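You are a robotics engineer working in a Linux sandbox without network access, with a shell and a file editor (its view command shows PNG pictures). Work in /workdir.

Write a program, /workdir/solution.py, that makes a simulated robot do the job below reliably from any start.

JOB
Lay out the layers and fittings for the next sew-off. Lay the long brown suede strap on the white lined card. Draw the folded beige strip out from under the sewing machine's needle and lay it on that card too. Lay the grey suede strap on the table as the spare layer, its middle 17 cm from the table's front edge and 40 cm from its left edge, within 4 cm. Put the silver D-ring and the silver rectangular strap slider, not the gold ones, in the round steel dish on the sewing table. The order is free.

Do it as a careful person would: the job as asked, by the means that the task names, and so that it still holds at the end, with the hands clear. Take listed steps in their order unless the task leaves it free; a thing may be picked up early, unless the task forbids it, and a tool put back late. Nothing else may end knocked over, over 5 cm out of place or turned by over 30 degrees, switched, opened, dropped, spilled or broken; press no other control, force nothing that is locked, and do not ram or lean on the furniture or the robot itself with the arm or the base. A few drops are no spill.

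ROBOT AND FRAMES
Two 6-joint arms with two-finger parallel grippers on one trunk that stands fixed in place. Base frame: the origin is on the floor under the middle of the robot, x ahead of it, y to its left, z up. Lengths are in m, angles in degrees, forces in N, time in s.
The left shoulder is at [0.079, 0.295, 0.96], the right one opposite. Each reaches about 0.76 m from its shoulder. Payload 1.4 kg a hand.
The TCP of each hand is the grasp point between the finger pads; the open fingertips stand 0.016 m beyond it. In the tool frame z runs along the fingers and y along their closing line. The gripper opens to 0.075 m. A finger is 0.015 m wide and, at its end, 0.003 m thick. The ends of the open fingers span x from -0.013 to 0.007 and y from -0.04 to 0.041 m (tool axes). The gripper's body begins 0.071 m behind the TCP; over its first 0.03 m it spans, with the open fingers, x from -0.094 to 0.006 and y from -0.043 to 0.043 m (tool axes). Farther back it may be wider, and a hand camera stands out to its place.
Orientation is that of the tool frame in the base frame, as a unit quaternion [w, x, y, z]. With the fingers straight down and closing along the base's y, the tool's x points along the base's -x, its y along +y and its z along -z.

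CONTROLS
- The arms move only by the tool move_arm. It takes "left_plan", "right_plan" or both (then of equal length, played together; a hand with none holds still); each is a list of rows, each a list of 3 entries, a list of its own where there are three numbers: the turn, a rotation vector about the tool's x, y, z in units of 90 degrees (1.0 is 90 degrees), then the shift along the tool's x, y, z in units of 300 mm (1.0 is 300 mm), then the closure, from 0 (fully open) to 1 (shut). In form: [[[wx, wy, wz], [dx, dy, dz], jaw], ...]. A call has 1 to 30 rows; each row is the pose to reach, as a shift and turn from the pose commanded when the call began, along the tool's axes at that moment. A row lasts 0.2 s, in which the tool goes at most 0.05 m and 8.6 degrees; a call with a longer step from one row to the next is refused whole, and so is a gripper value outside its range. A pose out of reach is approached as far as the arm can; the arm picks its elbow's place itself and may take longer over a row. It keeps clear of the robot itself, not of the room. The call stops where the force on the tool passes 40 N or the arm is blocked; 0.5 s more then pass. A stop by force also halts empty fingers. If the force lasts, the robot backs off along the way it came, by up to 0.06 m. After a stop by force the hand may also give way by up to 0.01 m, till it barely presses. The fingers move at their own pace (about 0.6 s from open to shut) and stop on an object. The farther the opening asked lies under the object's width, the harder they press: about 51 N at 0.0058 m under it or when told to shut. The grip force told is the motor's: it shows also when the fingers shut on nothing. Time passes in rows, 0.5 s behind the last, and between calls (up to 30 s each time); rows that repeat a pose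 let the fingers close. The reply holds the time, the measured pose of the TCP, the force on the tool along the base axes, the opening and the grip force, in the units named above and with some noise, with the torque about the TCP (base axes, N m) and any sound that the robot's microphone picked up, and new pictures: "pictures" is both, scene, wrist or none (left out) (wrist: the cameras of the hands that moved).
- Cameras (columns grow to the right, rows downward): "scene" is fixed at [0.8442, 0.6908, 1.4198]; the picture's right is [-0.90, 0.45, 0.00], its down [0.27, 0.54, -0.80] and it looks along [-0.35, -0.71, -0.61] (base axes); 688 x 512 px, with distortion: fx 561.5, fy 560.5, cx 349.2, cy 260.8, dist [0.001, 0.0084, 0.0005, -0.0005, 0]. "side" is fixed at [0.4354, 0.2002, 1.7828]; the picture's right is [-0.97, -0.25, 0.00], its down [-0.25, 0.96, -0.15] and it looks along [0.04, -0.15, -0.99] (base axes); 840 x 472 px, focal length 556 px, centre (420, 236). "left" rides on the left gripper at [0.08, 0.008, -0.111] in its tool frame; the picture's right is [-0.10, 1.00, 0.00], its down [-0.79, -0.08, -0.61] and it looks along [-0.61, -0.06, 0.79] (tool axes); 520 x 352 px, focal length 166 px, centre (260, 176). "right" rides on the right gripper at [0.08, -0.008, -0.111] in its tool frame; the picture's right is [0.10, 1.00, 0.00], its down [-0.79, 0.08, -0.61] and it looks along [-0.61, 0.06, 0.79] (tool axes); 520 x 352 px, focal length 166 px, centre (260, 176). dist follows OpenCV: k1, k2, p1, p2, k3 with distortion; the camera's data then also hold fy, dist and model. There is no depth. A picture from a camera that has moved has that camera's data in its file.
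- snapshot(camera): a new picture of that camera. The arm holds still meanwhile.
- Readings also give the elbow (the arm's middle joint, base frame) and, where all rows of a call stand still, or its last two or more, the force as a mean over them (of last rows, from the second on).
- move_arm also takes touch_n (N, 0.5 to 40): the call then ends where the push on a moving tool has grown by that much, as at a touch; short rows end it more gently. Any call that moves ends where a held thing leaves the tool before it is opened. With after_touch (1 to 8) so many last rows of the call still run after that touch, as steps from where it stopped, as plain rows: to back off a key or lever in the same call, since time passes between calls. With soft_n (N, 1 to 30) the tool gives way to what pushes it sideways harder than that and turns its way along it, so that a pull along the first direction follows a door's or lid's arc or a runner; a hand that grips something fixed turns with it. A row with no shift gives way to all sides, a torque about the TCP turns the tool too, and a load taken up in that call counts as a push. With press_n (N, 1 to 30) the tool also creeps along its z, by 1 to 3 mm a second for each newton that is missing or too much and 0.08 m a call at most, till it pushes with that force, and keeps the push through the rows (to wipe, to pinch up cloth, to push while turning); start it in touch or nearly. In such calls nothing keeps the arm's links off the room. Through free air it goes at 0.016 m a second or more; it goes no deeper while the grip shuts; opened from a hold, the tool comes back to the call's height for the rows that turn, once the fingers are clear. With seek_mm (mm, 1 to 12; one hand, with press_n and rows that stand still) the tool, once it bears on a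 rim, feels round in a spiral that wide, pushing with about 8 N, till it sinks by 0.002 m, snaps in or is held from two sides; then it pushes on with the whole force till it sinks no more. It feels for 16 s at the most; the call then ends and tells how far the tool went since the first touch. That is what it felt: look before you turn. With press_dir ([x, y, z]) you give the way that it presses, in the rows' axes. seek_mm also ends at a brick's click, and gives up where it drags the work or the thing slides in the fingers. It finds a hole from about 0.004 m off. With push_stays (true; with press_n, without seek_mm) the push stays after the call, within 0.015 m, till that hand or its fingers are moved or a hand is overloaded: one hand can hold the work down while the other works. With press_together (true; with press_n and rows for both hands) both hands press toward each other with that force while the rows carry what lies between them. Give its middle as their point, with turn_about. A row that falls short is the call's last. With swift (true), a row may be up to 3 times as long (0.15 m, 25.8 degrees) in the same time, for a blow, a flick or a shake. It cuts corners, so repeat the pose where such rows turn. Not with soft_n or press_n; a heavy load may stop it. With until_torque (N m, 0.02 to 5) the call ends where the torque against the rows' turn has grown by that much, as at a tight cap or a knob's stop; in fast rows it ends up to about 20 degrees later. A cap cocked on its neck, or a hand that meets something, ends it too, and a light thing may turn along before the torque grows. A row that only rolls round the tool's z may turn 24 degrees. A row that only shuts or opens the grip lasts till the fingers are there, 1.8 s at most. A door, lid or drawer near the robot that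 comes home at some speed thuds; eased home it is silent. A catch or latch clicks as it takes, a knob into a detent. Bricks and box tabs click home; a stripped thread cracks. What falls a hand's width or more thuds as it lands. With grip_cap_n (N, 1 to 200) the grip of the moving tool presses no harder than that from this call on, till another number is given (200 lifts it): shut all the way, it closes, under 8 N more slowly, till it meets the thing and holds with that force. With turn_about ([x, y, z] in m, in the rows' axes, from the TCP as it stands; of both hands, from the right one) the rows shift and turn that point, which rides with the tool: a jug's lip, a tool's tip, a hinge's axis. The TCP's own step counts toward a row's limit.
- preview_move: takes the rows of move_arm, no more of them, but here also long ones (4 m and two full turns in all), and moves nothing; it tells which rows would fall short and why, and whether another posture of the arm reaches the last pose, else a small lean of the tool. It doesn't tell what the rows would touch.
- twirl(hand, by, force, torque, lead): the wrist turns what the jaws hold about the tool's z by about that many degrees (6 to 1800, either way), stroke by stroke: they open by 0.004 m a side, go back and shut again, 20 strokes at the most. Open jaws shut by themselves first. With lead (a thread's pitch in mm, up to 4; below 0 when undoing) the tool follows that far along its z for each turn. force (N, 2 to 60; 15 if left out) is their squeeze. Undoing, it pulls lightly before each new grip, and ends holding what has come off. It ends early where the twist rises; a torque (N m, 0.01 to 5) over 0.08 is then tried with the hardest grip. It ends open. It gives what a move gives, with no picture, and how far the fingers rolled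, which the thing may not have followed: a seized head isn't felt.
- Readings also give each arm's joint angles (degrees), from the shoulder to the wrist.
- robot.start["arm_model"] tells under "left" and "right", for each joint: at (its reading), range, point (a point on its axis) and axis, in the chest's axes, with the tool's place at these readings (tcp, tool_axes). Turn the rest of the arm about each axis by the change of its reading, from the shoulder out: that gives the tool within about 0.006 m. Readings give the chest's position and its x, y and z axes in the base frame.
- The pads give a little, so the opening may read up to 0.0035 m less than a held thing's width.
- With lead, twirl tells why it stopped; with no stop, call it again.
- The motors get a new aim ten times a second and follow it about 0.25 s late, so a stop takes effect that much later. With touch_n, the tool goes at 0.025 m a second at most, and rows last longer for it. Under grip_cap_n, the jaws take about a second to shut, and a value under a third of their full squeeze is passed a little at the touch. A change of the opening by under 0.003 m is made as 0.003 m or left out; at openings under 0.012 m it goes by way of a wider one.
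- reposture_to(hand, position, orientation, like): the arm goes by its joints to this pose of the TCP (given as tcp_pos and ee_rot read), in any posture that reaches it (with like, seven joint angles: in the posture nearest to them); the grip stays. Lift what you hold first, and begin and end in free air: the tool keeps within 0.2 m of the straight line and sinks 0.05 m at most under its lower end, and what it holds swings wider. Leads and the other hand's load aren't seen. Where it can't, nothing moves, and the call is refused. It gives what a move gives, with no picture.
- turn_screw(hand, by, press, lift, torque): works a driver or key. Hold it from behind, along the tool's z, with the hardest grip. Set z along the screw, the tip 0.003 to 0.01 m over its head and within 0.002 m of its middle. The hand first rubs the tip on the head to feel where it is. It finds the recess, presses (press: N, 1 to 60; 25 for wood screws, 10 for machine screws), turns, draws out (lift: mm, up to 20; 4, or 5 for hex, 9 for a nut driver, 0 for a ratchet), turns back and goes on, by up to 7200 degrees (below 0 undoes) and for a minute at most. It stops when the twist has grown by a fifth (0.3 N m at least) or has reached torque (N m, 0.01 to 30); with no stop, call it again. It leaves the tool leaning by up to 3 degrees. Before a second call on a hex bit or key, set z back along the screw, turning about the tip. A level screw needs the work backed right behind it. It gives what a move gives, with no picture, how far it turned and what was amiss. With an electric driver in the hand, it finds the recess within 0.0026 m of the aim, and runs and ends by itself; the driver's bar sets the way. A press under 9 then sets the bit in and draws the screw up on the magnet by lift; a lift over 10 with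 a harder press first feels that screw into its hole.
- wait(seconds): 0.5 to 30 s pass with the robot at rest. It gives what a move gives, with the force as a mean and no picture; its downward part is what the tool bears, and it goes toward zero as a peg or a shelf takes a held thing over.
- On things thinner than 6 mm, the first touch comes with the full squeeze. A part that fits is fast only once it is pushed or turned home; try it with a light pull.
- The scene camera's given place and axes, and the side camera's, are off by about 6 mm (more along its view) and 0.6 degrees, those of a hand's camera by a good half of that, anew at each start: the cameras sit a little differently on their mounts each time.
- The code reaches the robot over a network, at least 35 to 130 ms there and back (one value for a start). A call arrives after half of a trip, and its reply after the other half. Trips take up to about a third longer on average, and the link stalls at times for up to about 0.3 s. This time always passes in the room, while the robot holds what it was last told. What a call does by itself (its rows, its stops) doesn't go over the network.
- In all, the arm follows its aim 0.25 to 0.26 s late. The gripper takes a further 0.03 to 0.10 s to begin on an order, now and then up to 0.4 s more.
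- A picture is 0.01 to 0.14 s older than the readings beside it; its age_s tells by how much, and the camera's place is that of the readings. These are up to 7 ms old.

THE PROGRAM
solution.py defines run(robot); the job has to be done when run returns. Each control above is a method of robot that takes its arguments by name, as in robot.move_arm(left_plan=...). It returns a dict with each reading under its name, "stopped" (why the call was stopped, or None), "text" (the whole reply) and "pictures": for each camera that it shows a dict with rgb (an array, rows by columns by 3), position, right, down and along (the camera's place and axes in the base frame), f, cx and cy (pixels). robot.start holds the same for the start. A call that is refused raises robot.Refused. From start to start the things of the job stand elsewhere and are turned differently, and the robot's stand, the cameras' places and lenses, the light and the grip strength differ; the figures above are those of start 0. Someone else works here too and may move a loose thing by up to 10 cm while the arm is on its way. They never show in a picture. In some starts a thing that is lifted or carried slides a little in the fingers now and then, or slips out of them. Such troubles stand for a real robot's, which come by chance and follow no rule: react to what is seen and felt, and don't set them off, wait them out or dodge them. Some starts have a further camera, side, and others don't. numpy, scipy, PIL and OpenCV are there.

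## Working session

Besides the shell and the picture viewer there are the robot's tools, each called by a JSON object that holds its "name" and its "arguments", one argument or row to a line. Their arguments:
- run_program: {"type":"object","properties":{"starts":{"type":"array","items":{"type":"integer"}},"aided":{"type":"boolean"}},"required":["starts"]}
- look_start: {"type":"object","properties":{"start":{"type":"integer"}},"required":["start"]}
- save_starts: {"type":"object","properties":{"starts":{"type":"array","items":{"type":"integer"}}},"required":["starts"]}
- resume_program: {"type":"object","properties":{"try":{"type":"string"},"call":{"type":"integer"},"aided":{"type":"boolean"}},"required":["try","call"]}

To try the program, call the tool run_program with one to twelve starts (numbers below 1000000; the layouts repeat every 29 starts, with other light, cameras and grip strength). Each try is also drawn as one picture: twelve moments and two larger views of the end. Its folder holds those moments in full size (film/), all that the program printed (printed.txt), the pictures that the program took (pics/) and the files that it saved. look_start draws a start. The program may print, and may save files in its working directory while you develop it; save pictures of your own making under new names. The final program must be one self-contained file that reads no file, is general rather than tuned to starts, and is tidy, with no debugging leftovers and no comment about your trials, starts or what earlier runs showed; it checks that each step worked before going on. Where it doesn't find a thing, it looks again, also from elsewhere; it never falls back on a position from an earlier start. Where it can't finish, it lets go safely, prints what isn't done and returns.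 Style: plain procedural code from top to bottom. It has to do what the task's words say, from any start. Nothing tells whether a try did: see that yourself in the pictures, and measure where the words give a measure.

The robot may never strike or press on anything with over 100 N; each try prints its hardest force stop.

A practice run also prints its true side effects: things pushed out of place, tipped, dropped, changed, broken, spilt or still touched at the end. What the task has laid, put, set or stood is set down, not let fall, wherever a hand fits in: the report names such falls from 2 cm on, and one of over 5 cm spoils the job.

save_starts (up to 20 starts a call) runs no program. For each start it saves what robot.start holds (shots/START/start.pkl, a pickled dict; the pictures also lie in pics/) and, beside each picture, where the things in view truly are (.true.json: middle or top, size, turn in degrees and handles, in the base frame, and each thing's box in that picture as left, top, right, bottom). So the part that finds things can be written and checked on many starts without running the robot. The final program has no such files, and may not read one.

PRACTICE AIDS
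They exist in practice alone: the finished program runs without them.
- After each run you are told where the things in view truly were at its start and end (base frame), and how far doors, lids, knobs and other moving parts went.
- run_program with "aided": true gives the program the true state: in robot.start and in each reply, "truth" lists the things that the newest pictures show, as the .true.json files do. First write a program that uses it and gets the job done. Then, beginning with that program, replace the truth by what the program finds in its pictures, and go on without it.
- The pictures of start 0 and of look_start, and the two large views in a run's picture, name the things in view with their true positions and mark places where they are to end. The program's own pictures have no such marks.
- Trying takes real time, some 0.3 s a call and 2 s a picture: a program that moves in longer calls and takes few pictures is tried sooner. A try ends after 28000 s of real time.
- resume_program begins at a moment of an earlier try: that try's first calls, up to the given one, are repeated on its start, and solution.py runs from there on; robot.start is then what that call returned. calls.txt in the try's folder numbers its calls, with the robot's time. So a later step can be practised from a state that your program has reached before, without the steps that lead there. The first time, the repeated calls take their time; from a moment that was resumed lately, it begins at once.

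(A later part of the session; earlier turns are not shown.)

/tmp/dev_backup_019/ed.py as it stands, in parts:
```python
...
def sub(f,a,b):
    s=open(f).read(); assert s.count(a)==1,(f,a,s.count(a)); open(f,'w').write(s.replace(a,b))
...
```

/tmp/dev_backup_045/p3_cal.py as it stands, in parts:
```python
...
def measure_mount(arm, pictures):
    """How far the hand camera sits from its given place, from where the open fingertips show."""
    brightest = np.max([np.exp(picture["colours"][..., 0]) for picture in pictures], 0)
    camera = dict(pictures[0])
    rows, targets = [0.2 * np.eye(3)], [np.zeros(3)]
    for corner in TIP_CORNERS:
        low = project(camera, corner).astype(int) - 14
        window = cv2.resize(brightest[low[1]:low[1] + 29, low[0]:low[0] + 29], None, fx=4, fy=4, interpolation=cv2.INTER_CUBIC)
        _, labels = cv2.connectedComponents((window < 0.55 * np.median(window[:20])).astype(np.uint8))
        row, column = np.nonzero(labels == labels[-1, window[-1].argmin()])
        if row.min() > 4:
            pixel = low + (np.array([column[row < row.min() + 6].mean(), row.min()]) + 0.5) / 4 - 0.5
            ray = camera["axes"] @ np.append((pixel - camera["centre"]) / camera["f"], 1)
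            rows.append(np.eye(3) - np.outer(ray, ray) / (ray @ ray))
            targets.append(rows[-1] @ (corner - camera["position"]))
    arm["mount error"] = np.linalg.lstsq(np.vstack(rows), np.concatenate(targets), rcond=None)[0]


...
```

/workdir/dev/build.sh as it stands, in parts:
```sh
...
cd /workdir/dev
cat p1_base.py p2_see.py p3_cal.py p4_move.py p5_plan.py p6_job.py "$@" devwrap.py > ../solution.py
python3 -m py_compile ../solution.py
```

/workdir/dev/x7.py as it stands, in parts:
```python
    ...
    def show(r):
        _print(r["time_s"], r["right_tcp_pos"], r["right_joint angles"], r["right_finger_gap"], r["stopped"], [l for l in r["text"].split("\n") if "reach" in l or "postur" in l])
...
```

```bash
cd /workdir/dev && cat p6_job.py
```

```text
# ---------------------------------------------------------------- keeping track of the things

def find(world, picture, name, near=None):
    """The thing's place and score in this picture, or None if it doesn't show clearly."""
    if name in FITTINGS:
        found = find_fittings(world, picture, near).get(name)
    else:
        found = find_dish(world, picture, near) if name == DISH else find_sheet(world, picture, name, near)
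    say("  find", picture["name"], name, found and (found["place"].round(3), round(found["score"], 2))) if near is not None else 0
    return found if found and found["score"] > LEAST_SCORE[name] else None


def update(world, picture, name, near=None):
    """Note where a thing shows near a spot or its last place; tells whether it showed."""
    near = world.get(name) if near is None else near
    found = picture and near is not None and find(world, picture, name, near)
    if found:
        world[name] = found["place"]
    return bool(found)


def glance(world, name, cameras):
    """Look whether a thing is still where it was, with these cameras till one shows it; tells whether one did."""
    return any(update(world, take_picture(world, camera), name) for camera in cameras)


def is_near(world, name, spot, distance):
    return name in world and footprint_distance(world, name, spot) < distance


def shows_in_dish(world, picture, name):
    """Whether this picture shows the fitting in the dish; notes its place if so."""
    least = LEAST_SCORE_IN_DISH["expected" if is_in_place(world, name) else "unexpected"]
    found = update(world, picture, DISH) and find_in_dish(world, picture, name)
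    say("  in dish", name, found and (found["place"].round(3), round(found["score"], 2)))
    if found and found["score"] > least:
        world[name] = found["place"]
        return True
    return False


def look_at(world, spot, distance, heading, tilt=0.0, hands=HANDS):
    """A picture of a spot by the hand that gets there best, or None if none does."""
    plans = {hand: plan_look(world, hand, spot, distance, world[TABLE][2] + heading * DEG, tilt * DEG) for hand in hands}
    hand = min(plans, key=lambda key: plans[key][0] + 0.7 * world["parked"][key])
    cost, tip, tool = plans[hand]
    if not np.isfinite(cost) or not attempt(travel, world, hand, tip, tool):
        return None
    set_gap(world, hand, FULL_GAP)
    return take_picture(world, hand)


def fixed_views(world):
    """Pictures of the fixed cameras, each taken when it is asked for, with the arms out of the way."""
    park_both(world)
    for camera in world["camera errors"]:
        yield take_picture(world, camera)


def views_of(world, spot, small=False, tilt=0):
    """Pictures of a spot, each taken when it is asked for: by the fixed cameras if they will do, then from three sides."""
    if not small:
        yield from fixed_views(world)
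    for heading in (0, 50, -50):
        picture = look_at(world, spot, 0.22 if small else 0.28, heading, tilt)
        if picture:
            yield picture


def sight(world, picture, name, near):
    """Whether a picture shows the thing near this spot, on the table or in the dish; notes its place if so."""
    if name in FITTINGS and is_near(world, DISH, near, 0.05) and shows_in_dish(world, picture, name):
        return True
    found = update(world, picture, name, near)
    if found and name in FITTINGS and is_near(world, DISH, world[name], -0.015):
        del world[DISH]  # there is bare table where the dish was
    return found


def search(world, name):
    """Look for a thing all along the table's front; forget it if it isn't there."""
    spots = to_base(world[TABLE], [(0.17, -along) for along in np.arange(0.1, 1.4, 0.17)])
    last = world.pop(name, world[TABLE])
    for count, spot in enumerate(sorted(spots, key=lambda spot: np.linalg.norm(spot - last[:2]))):
        picture = look_at(world, at_height(spot, TABLE_Z), 0.22 if name in FITTINGS else 0.28, (0, 50, -50)[count % 3])
        if sight(world, picture, name, spot):
            return
    raise RuntimeError("the %s can't be found" % name)


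def note_strip_end(world, pictures):
    """Note where these pictures show the strip's end on the machine; its first place also tells where the machine stands.

    A fixed camera may be dazzled or have the machine in its way, so each is also left out in turn.
    """
    groups = [[picture for picture in pictures if picture["name"] != camera] for camera in (None, *world["camera errors"])]
    found = max((find_strip_end(world, group) for group in groups if group), key=lambda each: each["score"])
    say("strip end", found["place"], found["score"], to_local(world[TABLE], found["place"]))
    if found["score"] > LEAST_SCORE[MACHINE]:
        world["strip end"] = found["place"]
        world.setdefault(MACHINE, found["place"])


def look_for_strip_end(world):
    """Look at the machine from several sides, or for it along the table, till the strip's end shows."""
    spots = [world[MACHINE][:2]] if MACHINE in world else to_base(world[TABLE], [(0.35, -0.75), (0.35, -0.5), (0.35, -1.0)])
    for spot in spots:
        if "strip end" not in world:
            note_strip_end(world, list(views_of(world, at_height(spot, BED_Z), tilt=20)))


def survey(world):
    """Find the table, look over its front half with both hands, calibrate, and find the things."""
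    shots = world["reading"]["pictures"]
    for names in (["scene"], shots, shots):
        pictures = [develop(world, name, shots[name]) for name in names]
        world[TABLE] = find_table(world, pictures)
    note_best(world, DISH, [find(world, picture, DISH) for picture in pictures if picture["name"] not in HANDS], 0.05)
    for hand, inward in zip(HANDS, (-1, 1)):
        foot = to_local(world[TABLE], world["arms"][hand]["point"][0])
        for back, across, distance, heading, tilt in SURVEY:
            spot = at_height(to_base(world[TABLE], (back, foot[1] + inward * across)), TABLE_Z)
            pictures.append(look_at(world, spot, distance, heading * inward, tilt, [hand]))
    pictures = [picture for picture in (*pictures, *fixed_views(world)) if picture]
    calibrate(world, pictures)
    for name in (DISH, RING, SLIDER):
        note_best(world, name, [find(world, picture, name) for picture in pictures], 0.015)
    for picture in pictures:  # the dish may have been moved meanwhile, so the latest sight of it counts
        update(world, picture, DISH)
    world["offcuts"] = find_offcuts(world, pictures)
    note_strip_end(world, pictures)
    say({name: world[name].round(3) for name in SIZE if name in world})


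def is_in_place(world, name):
    """Whether a thing, where it was last seen, lies as the job asks."""
    if name not in world or DESTINATION[name] not in world:
        return False
    local = to_local(world[DESTINATION[name]], world[name])
    if name == GREY:
        return np.linalg.norm(local - SPARE_SPOT) < 0.03
    return np.linalg.norm(local / (DISH_RADIUS - 0.015 if name in FITTINGS else (0.042, 0.034))) < 1


def inspect(world, names):
    """See where these things, which lay together when last seen, are now.

    Unless they show in their places, more views are taken, and the place in the midst of all is believed.
    """
    places = {name: [] for name in names if name in world}
    if not places:
        return
    for picture in views_of(world, at_height(world[list(places)[0]], TABLE_Z), names[0] in FITTINGS):
        for name, seen in places.items():
            if sight(world, picture, name, world[name]):
                seen.insert(0, world[name])
                world[name] = min(seen, key=lambda place: np.linalg.norm((seen - place)[:, :2], axis=1).sum())
        if all(seen and (name == CARD or is_in_place(world, name)) for name, seen in places.items()):
            return
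    for name, seen in places.items():
        if not seen and name != CARD:
            attempt(search, world, name)


# ---------------------------------------------------------------- moving the things

def come_down(world, pinch, leeway=0.009):
    """Bring the open fingers down round a thing; gives how far above the pinch they stop."""
    hand, tip, tool = pinch["hand"], pinch["tip"], pinch["tool"]
    slide(world, hand, tip + 0.014 * UP, tool, 0.012)
    settle(world, hand, tip + np.clip(pose_of(world, hand)[0][2] - tip[2], 0.007, 0.014) * UP, tool, 0.004)
    return touch_down(world, hand, tip, tool, leeway, 0.008)


def grip(world, name, pinch, height, squeeze=FULL_SQUEEZE):
    """Shut the fingers, which have come down to this height, and check that they hold the thing.

    Suede that buckles downward lifts the soft arm, and then hangs that far below the fingertips.
    """
    hand = pinch["hand"]
    if height > 0.01:
        raise RuntimeError("the fingers met something beside the %s" % name)
    if name not in (BROWN, GREY):  # fingertips that press hard skid as they shut
        slide(world, hand, pose_of(world, hand)[0] - 0.006 * UP, pinch["tool"])
    set_gap(world, hand, 0, squeeze)
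    say("gap", gap_of(world, hand), world["reading"][hand + "_finger_force"], (pose_of(world, hand)[0] - pinch["tip"]).round(4))
    if gap_of(world, hand) <= (0.015 if name in FITTINGS else 0.003 if squeeze == FOLD_SQUEEZE else EMPTY_GAP):
        raise RuntimeError("the fingers missed the %s" % name)
    ahead = np.append(pinch["tool"][[1, 0], 1] * [1, -1], 0) @ pinch["tool"]
    middle = TIP + (0.004 if name in FITTINGS else 0.015) * UP @ pinch["tool"]  # a fitting may swivel and hang down
    spread = np.linspace(-1, 1, 7) * (SIZE[name][0] / 2 - 0.015) - pinch["offset"]
    world["load"] = [np.append(middle + along * ahead, 0.015) for along in spread]
    world["pinch"] = dict(pinch, hang=max(pose_of(world, hand)[0][2] - pinch["tip"][2] - height, 0))


def holds(world, hand):
    return world["jaw"][hand] == 1 and gap_of(world, hand) > EMPTY_GAP


def pick_up(world, name):
    """Bring a hand over the thing and look, till it lies where the pinch is planned; pinch and lift it."""
    for _ in range(5):
        pinch, planned = plan_pinch(world, name), world[name]
        hand = pinch["hand"]
        travel(world, hand, pinch["tip"] + 0.055 * UP, pinch["tool"], within=0.008)
        set_gap(world, hand, FULL_GAP)
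        picture = take_picture(world, hand)
        if is_near(world, DISH, planned, 0.13) and not update(world, picture, DISH):
            glance(world, DISH, world["camera errors"])
        for other in FITTINGS:
            if other != name and is_near(world, other, planned, 0.08) and not is_in_place(world, other):
                update(world, picture, other)
        if not update(world, picture, name):
            inspect(world, [name])
        if name not in world or DESTINATION[name] not in world or is_in_place(world, name):
            return
        if np.linalg.norm(world[name][:2] - planned[:2]) < 0.015:
            pinch = plan_pinch(world, name, [hand])
            travel(world, hand, pinch["tip"] + 0.04 * UP, pinch["tool"], 0.04)
            set_gap(world, hand, pinch["gap"])
            grip(world, name, pinch, come_down(world, pinch))
            rise = DISH_HEIGHT + 0.025 if is_near(world, DISH, planned, 0.04) else 0.028
            return slide(world, hand, pinch["tip"] + rise * UP, pinch["tool"])
    raise RuntimeError("the %s doesn't stay put" % name)


def draw_out(world):
    """Slide the strip by its fold out from under the needle, and let go of it there, on the machine's bed."""
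    pinch, end = plan_pinch(world, STRIP, step=DRAW), world["strip end"]
    hand, tip, tool = pinch["hand"], pinch["tip"], pinch["tool"]
    travel(world, hand, tip + path_of(world, DRAW)[1], tool, 0.08, 0.006)
    set_gap(world, hand, pinch["gap"])
    del world["strip end"]
    grip(world, STRIP, pinch, come_down(world, pinch), FOLD_SQUEEZE)
    tip = pose_of(world, hand)[0]
    world["bed level"] = np.clip(tip[2], BED_Z, BED_Z + 0.013)
    drawn = to_local(world[MACHINE], end)[0] * np.append(axes_of(world[MACHINE])[0], 0)
    for shift in path_of(world, DRAW):
        slide(world, hand, tip - drawn + shift, tool, 0.008)
        DEV.get("tell", lambda w: 0)(world)
    settle(world, hand, tip - drawn + shift, tool, 0.003)
    if not holds(world, hand):
        raise RuntimeError("the %s slipped out of the fingers" % STRIP)
    say("drawn", gap_of(world, hand), (pose_of(world, hand)[0] - tip).round(4))
    world["strip end"], world["load"] = end + np.append((pose_of(world, hand)[0] - tip)[:2], 0), []
    set_gap(world, hand, pinch["gap"])
    DEV.get("tell", lambda w: 0)(world)
    ease_up(world, hand, tool, 0.01)


def lift_off(world):
    """Pinch the drawn strip on its flat part and lift it off the machine's bed."""
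    pinch = plan_pinch(world, STRIP, [hand for hand in HANDS if not world["parked"][hand]] or HANDS, LIFT)
    hand, tip, tool = pinch["hand"], pinch["tip"], pinch["tool"]
    travel(world, hand, tip + path_of(world, LIFT)[0], tool, 0.08)
    set_gap(world, hand, pinch["gap"])
    del world["strip end"]
    DEV.get("tell", lambda w: 0)(world)
    height = come_down(world, pinch, 0)
    if height > 0.002:  # the fingers stand on the bed's edge instead of reaching down before it
        pinch.update(tip=tip - 0.008 * np.append(axes_of(world[MACHINE])[0], 0), offset=pinch["offset"] - 0.008)
        height = come_down(world, pinch, 0)
    grip(world, STRIP, pinch, height)
    world["pinch"]["hang"] = np.clip(pose_of(world, hand)[0][2] - world["bed level"] + 0.01, 0, world["pinch"]["hang"])
    for shift in path_of(world, LIFT):
        DEV.get("tell", lambda w: 0)(world)
        slide(world, hand, pinch["tip"] + shift, tool, 0.01)


def hover(world, name, lay):
    """Carry the held thing, low, to just above where it is to be laid."""
    height = 0.045 if name in FITTINGS else (0.045 if name == STRIP else 0.03) + world["pinch"]["hang"]
    travel(world, world["pinch"]["hand"], lay["tip"] + height * UP, lay["tool"], min(height, 0.04), 0.008)


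def carry(world, name):
    """Carry the held thing to its goal, or to a free spot if it can't be laid there now; gives the way to lay it."""
    pinch, destination, fixed = world["pinch"], DESTINATION[name], list(world["camera errors"])[::-1]
    if destination != TABLE:
        glance(world, destination, fixed)
    for _ in range(4):
        goal = goal_of(world, name)
        lay = plan_lay(world, pinch["hand"], goal, pinch)
        say("lay cost %.1f tilt %d heading %d" % (lay["cost"], lay["tilt"] / DEG, lay["heading"] / DEG))
        if not np.isfinite(lay["cost"]):
            break
        hover(world, name, lay)
        shown = destination == TABLE or glance(world, destination, [pinch["hand"], *fixed])
        if destination == DISH and not shown:  # unlike the card, it can't be hidden by what is held
            del world[DISH]
            break
        if np.linalg.norm(goal_of(world, name)["place"][:2] - goal["place"][:2]) < 0.006:
            return lay
    return carry_aside(world, name)


def carry_aside(world, name):
    lay = plan_stopover(world, world["pinch"]["hand"], name, world["pinch"])
    hover(world, name, lay)
    return lay


def set_down(world, name, lay):
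    """Lower the held thing till it rests, and let go with the fingertips just clear, so that they drag nothing along."""
    hand, hang = world["pinch"]["hand"], world["pinch"]["hang"]
    touch_down(world, hand, lay["tip"] + hang * UP, lay["tool"], 0.005, 0.014)
    clearance = max(0.003, (0.011 if name == STRIP else 0.007) - hang) + 0.03 * abs(lay["tool"][2, 1])
    ease_up(world, hand, lay["tool"], 0.003 if name in FITTINGS else clearance)
    if not holds(world, hand):
        raise RuntimeError("the %s slipped out of the fingers" % name)
    say("release", gap_of(world, hand), (pose_of(world, hand)[0] - lay["tip"]).round(4))
    note_dropped(world, name)
    let_go(world, name, hand, gap_of(world, hand) + 0.014 if name in FITTINGS else 0.046, 0.07)


def let_go(world, name, hand, gap, distance):
    """Open the fingers and draw the hand back. If suede stays caught on a fingertip, push it off with the other finger."""
    tip, tool = pose_of(world, hand)
    for narrow in (0.02, 0.01, 0.02, 0, 0.02):
        set_gap(world, hand, gap)
        before = name not in FITTINGS and take_picture(world, hand)
        back_off(world, hand, distance)
        if not before or not rides_along(world, before, take_picture(world, hand)):
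            return
        slide(world, hand, tip, tool)
        settle(world, hand, tip, tool, 0.004)
        set_gap(world, hand, narrow)
    raise RuntimeError("the %s stays caught on a finger" % name)


def note_dropped(world, name):
    """The held thing has left the hand; note where to look for it, unless that is on the machine."""
    tip, tool = pose_of(world, world["pinch"]["hand"])
    heading = np.arctan2(-tool[0, 1], tool[1, 1])
    middle = to_base(np.append(tip[:2], heading), (-world["pinch"]["offset"], 0))
    if name != STRIP or name in world or to_local(world[MACHINE], middle)[0] < -0.04:
        world[name] = np.append(middle, heading)
    world["load"] = []


def transfer(world, name):
    """Move one thing to its goal, unless it turns out to lie there."""
    if DESTINATION[name] not in world:
        search(world, DESTINATION[name])
    if name == STRIP and name not in world:
        look_for_strip_end(world)
    if name == STRIP and "strip end" in world:
        if to_local(world[MACHINE], world["strip end"])[0] > -0.05:
            draw_out(world)
        lift_off(world)
    else:
        if name not in world:
            search(world, name)
        if not is_in_place(world, name):
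            pick_up(world, name)
    if world["load"]:
        set_down(world, name, carry(world, name))


def put_aside(world, name):
    set_down(world, name, carry_aside(world, name))


def recover(world, name):
    """After a mishap, put down what is still held, or note where it fell, and draw the hand clear."""
    hand = world["pinch"]["hand"] if world["load"] else None
    wait(world, 1.5)
    if hand and holds(world, hand):
        attempt(put_aside, world, name)
    if world["load"] and holds(world, hand):
        tip, tool = pose_of(world, hand)
        attempt(set_down, world, name, {"tip": at_height(tip, TABLE_Z), "tool": tool})
    if world["load"]:
        note_dropped(world, name)
    for hand in HANDS:
        if not world["parked"][hand]:
            world["mishaps"].append((name, hand))
            gap = max(gap_of(world, hand), 0.03 if name in FITTINGS else 0.055)
            attempt(set_gap, world, hand, gap)
            attempt(let_go, world, name, hand, gap, 0.09 if name == STRIP else 0.06)


def attempt(action, world, *arguments):
    """Do a step; tells whether it went without a mishap."""
    try:
        action(world, *arguments)
    except (RuntimeError, world["robot"].Refused) as mishap:
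        print("Mishap: %s." % mishap)
        return False
    return True


def lay_out(world):
    """Move each thing till it is seen in its place; then look all over once more, and mend what isn't right."""
    tries = dict.fromkeys(DESTINATION, 0)
    for _ in range(3):
        for name in DESTINATION:
            while not is_in_place(world, name) and tries[name] < 6:
                tries[name] += 1
                say("=====", name)
                if not attempt(transfer, world, name):
                    recover(world, name)
                inspect(world, [name, CARD] if DESTINATION[name] == CARD else [name])
        say("===== final")
        for names in ([STRIP, BROWN, CARD], [GREY], FITTINGS):
            inspect(world, names)
        if all(is_in_place(world, name) for name in DESTINATION):
            return


def run(robot):
    start = robot.start
    world = {"robot": robot, "reading": start, "arms": {hand: read_arm(start, hand) for hand in HANDS},
             "camera errors": {name: np.zeros(6) for name in start["pictures"] if name not in HANDS},
             "jaw": dict.fromkeys(HANDS, 0.0), "parked": dict.fromkeys(HANDS, False),
             "load": [], "mishaps": [], "bed level": BED_Z + 0.005}
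    world["command"] = {hand: joints_of(world, hand) for hand in HANDS}
    DEV["world"] = world
    if attempt(survey, world):
        attempt(lay_out, world)
    park_both(world)
    missing = [name for name in DESTINATION if not is_in_place(world, name)]
    print("Not done: %s." % ", ".join(missing) if missing else "All is laid out.")
```

```bash
cd /workdir/dev && python3 - <<'E'
from ed import *
sub('p3_cal.py','''    brightest = np.max([np.exp(picture["colours"][..., 0]) for picture in pictures], 0)
''','''    bright = np.minimum(np.percentile([np.exp(picture["colours"][..., 0]) for picture in pictures], 80, 0), 1)
''')
sub('p3_cal.py','cv2.resize(brightest[low','cv2.resize(bright[low')
sub('p3_cal.py','''    arm["mount error"] = np.linalg.lstsq(np.vstack(rows), np.concatenate(targets), rcond=None)[0]
''','''    error = np.linalg.lstsq(np.vstack(rows), np.concatenate(targets), rcond=None)[0]
    if np.linalg.norm(error) < 0.012:
        arm["mount error"] = error
''')
sub('p3_cal.py','''from where the open fingertips show."""''','''from where the open fingertips stay dark in its pictures."""''')
E
cat t_mount.py | head -30; ./build.sh; timeout 560 python3 t_mount2.py 2>&1 | tail -30
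```

```text
import t_ride as T, pickle, glob, sys, re, os, numpy as np, cv2
from t_ride import *
np.set_printoptions(suppress=True,precision=1,linewidth=200)
def pack(run):
    f='/tmp/mt_%s.pkl'%os.path.basename(run)
    if not os.path.exists(f):
        L=pickle.load(open(run+'/log.pkl','rb')); m=re.search(r'(\d+) miss ',open(run+'/say.txt').read())
        d=L[0][2]; shots=d['pictures']
        w={'reading':d,'arms':{h:read_arm(d,h) for h in HANDS},'camera errors':{n:np.zeros(6) for n in shots if n not in HANDS}}
        snaps=[l for l in L[1:int(m.group(1))] if l[3]]
        w[TABLE]=snaps[0][3][TABLE]
        out={h:[develop(w,h,shots[h])] for h in HANDS}
        for l in L[1:int(m.group(1))]:
            if 'left_tcp_pos' in l[2]: w['reading']=l[2]
            if l[0]=='snapshot' and l[1]['camera'] in HANDS: c=l[1]['camera']; out[c].append(develop(w,c,l[2]['pictures'][c]))
        for h in HANDS:
            for p in out[h]: p['colours']=p['colours'][:220].astype(np.float16); del p['free']
        pickle.dump(out,open(f,'wb'))
    out=pickle.load(open(f,'rb'))
    for h in HANDS:
        for p in out[h]: p['colours']=p['colours'].astype(np.float32)
    return out
if __name__=='__main__':
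    ps=pack('/workdir/runs/052_start324')['right']
    rows=[]
    for corner in TIP_CORNERS:
        low=project(ps[0],corner).astype(int)-14
        ims=[np.exp(p['colours'][...,0]) for p in ps]; ims.append(np.max(ims,0))
        rows.append(np.hstack([cv2.resize(np.clip(im[low[1]-6:low[1]+35,low[0]-6:low[0]+35]*200,0,255).astype(np.uint8),None,fx=5,fy=5,interpolation=cv2.INTER_NEAREST) for im in ims]))
    cv2.imwrite('/tmp/v.png',np.vstack(rows))
294
mount mean [0.3 0.1 0.2] sd [2.5 2.2 2.7] norm pct [3.8 6.1 8.4 9. ]
old nan 0 mean [-0.2  0.3 -0.1  0.3] sd [2.8 2.7 2.9 2.6] max [13.9  9.5  9.3  9.2] diff mean [-0.1 -0. ] sd [2.6 0.7] max [19.2  9.3]
cap nan 0 mean [-0.1  0.5 -0.1  0.5] sd [2.7 2.6 2.9 2.6] max [9.2 9.7 9.3 9.5] diff mean [-0.1  0. ] sd [2.4 0.5] max [6.8 1.8]
cap.8 nan 0 mean [-0.2  0.8 -0.   0.8] sd [2.7 2.6 2.9 2.6] max [9.3 9.9 9.4 9.7] diff mean [-0.2  0. ] sd [2.4 0.5] max [6.9 1.5]
p75 nan 0 mean [-0.1  0.4 -0.1  0.4] sd [2.7 2.6 2.9 2.6] max [9.2 9.4 9.4 9.2] diff mean [-0.1 -0. ] sd [2.4 0.4] max [6.8 1.3]
031_start218 right [ 3.3 -0.8 -2.3] [ 2.2  2.2 -0.8  1.5] [ 1.9  3.5 -0.8  1.7] [ 2.1  2.5 -0.9  1.5]
031_start219 right [1.2 4.1 0.6] [-4.8  0.4 -4.7  0.7] [-5.   1.7 -4.7  1. ] [-5.   1.7 -4.8  0.7]
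032_start229 right [-0.2 -0.8  0.4] [ 0.5 -0.   1.4 -1. ] [ 0.4  0.2  1.2 -0. ] [ 0.8  0.2  1.1 -0. ]
043_start266 right [-3.4  0.5  4.6] [-2.6 -1.   2.  -0.6] [-2.8 -0.   2.  -0.3] [-2.6 -1.   2.1 -0.6]
049_start321 right [-4.4 -0.1 -1.3] [ 0.1 -5.6  1.2 -5.1] [-0.  -5.6  1.3 -4.1] [ 0.  -5.6  1.2 -4.9]
052_start324 right [-2.  -3.5  2.1] [-13.9  -9.5   5.3  -0.3] [ 3.3 -0.3  5.3 -0.3] [ 3.4 -0.5  5.3 -0.3]
052_start327 right [ 3.4 -2.1 -3.5] [3.9 1.5 0.  1.4] [3.6 2.5 0.  1.7] [3.9 1.5 0.  1.4]
```

```bash
cd /workdir/dev && python3 final.py && cp ../solution.py final_053.py && mkdir -p backup_053 && cp p?_*.py backup_053/ && grep -n "say(\|DEV" ../solution.py; cat score.py | head -50
```

```text
1470 lines; longest 129 ; over 130: 0 ; triple blanks 0
# score.py NNN : truth over time in aided runs
from t_see import *
import re
def state(tr,old):
    o=dict(old)
    for t in tr:
        n={'job card':CARD,'D-ring':RING,'strap slider':SLIDER,'fittings dish':DISH,'folded suede strip':STRIP}.get(t['name'])
        if t['name']=='suede strap':
            n=min((BROWN,GREY),key=lambda k:0) if False else None
            n=t.get('id') or None
        if n in (CARD,RING,SLIDER,DISH): o[n]=np.array([*t['centre'][:2],t.get('yaw',0)*DEG])
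        elif n==STRIP: o[n]=np.array(t['centre'])
    return o
for run in sorted(glob.glob('/workdir/runs/'+sys.argv[1]+'*')):
    L=pickle.load(open(run+'/log.pkl','rb')); T=open(run+'/say.txt').read()
    marks=[(int(a),b) for a,b in re.findall(r'(\d+) ===== (.*)',T)]+[(len(L),'end')]
    S={}; out=[]; c0=None; straps=[]
    for i,l in enumerate(L):
        tr=l[2].get('truth') or []
        S=state(tr,S)
        st=[t for t in tr if t['name']=='suede strap']
        if len(st)==2: straps=st
        if c0 is None and CARD in S: c0=S[CARD]
        for a,b in marks:
            if a==i+1 and b in ('grey strap','end') and STRIP in S:
                br=min(straps,key=lambda t:np.linalg.norm(np.array(t['centre'][:2])-S[CARD][:2]))
                f=lambda p:'%d,%d'%tuple((to_local(S[CARD],p)*1000).round())
                out.append('%s: strip %s%s card %d/%d°'%(b[:3],f(S[STRIP]),' brown '+f(br['centre']),np.linalg.norm((S[CARD]-c0)[:2])*1000,wrap(S[CARD][2]-c0[2])/DEG))
    print(run[14:],' | '.join(out))
```

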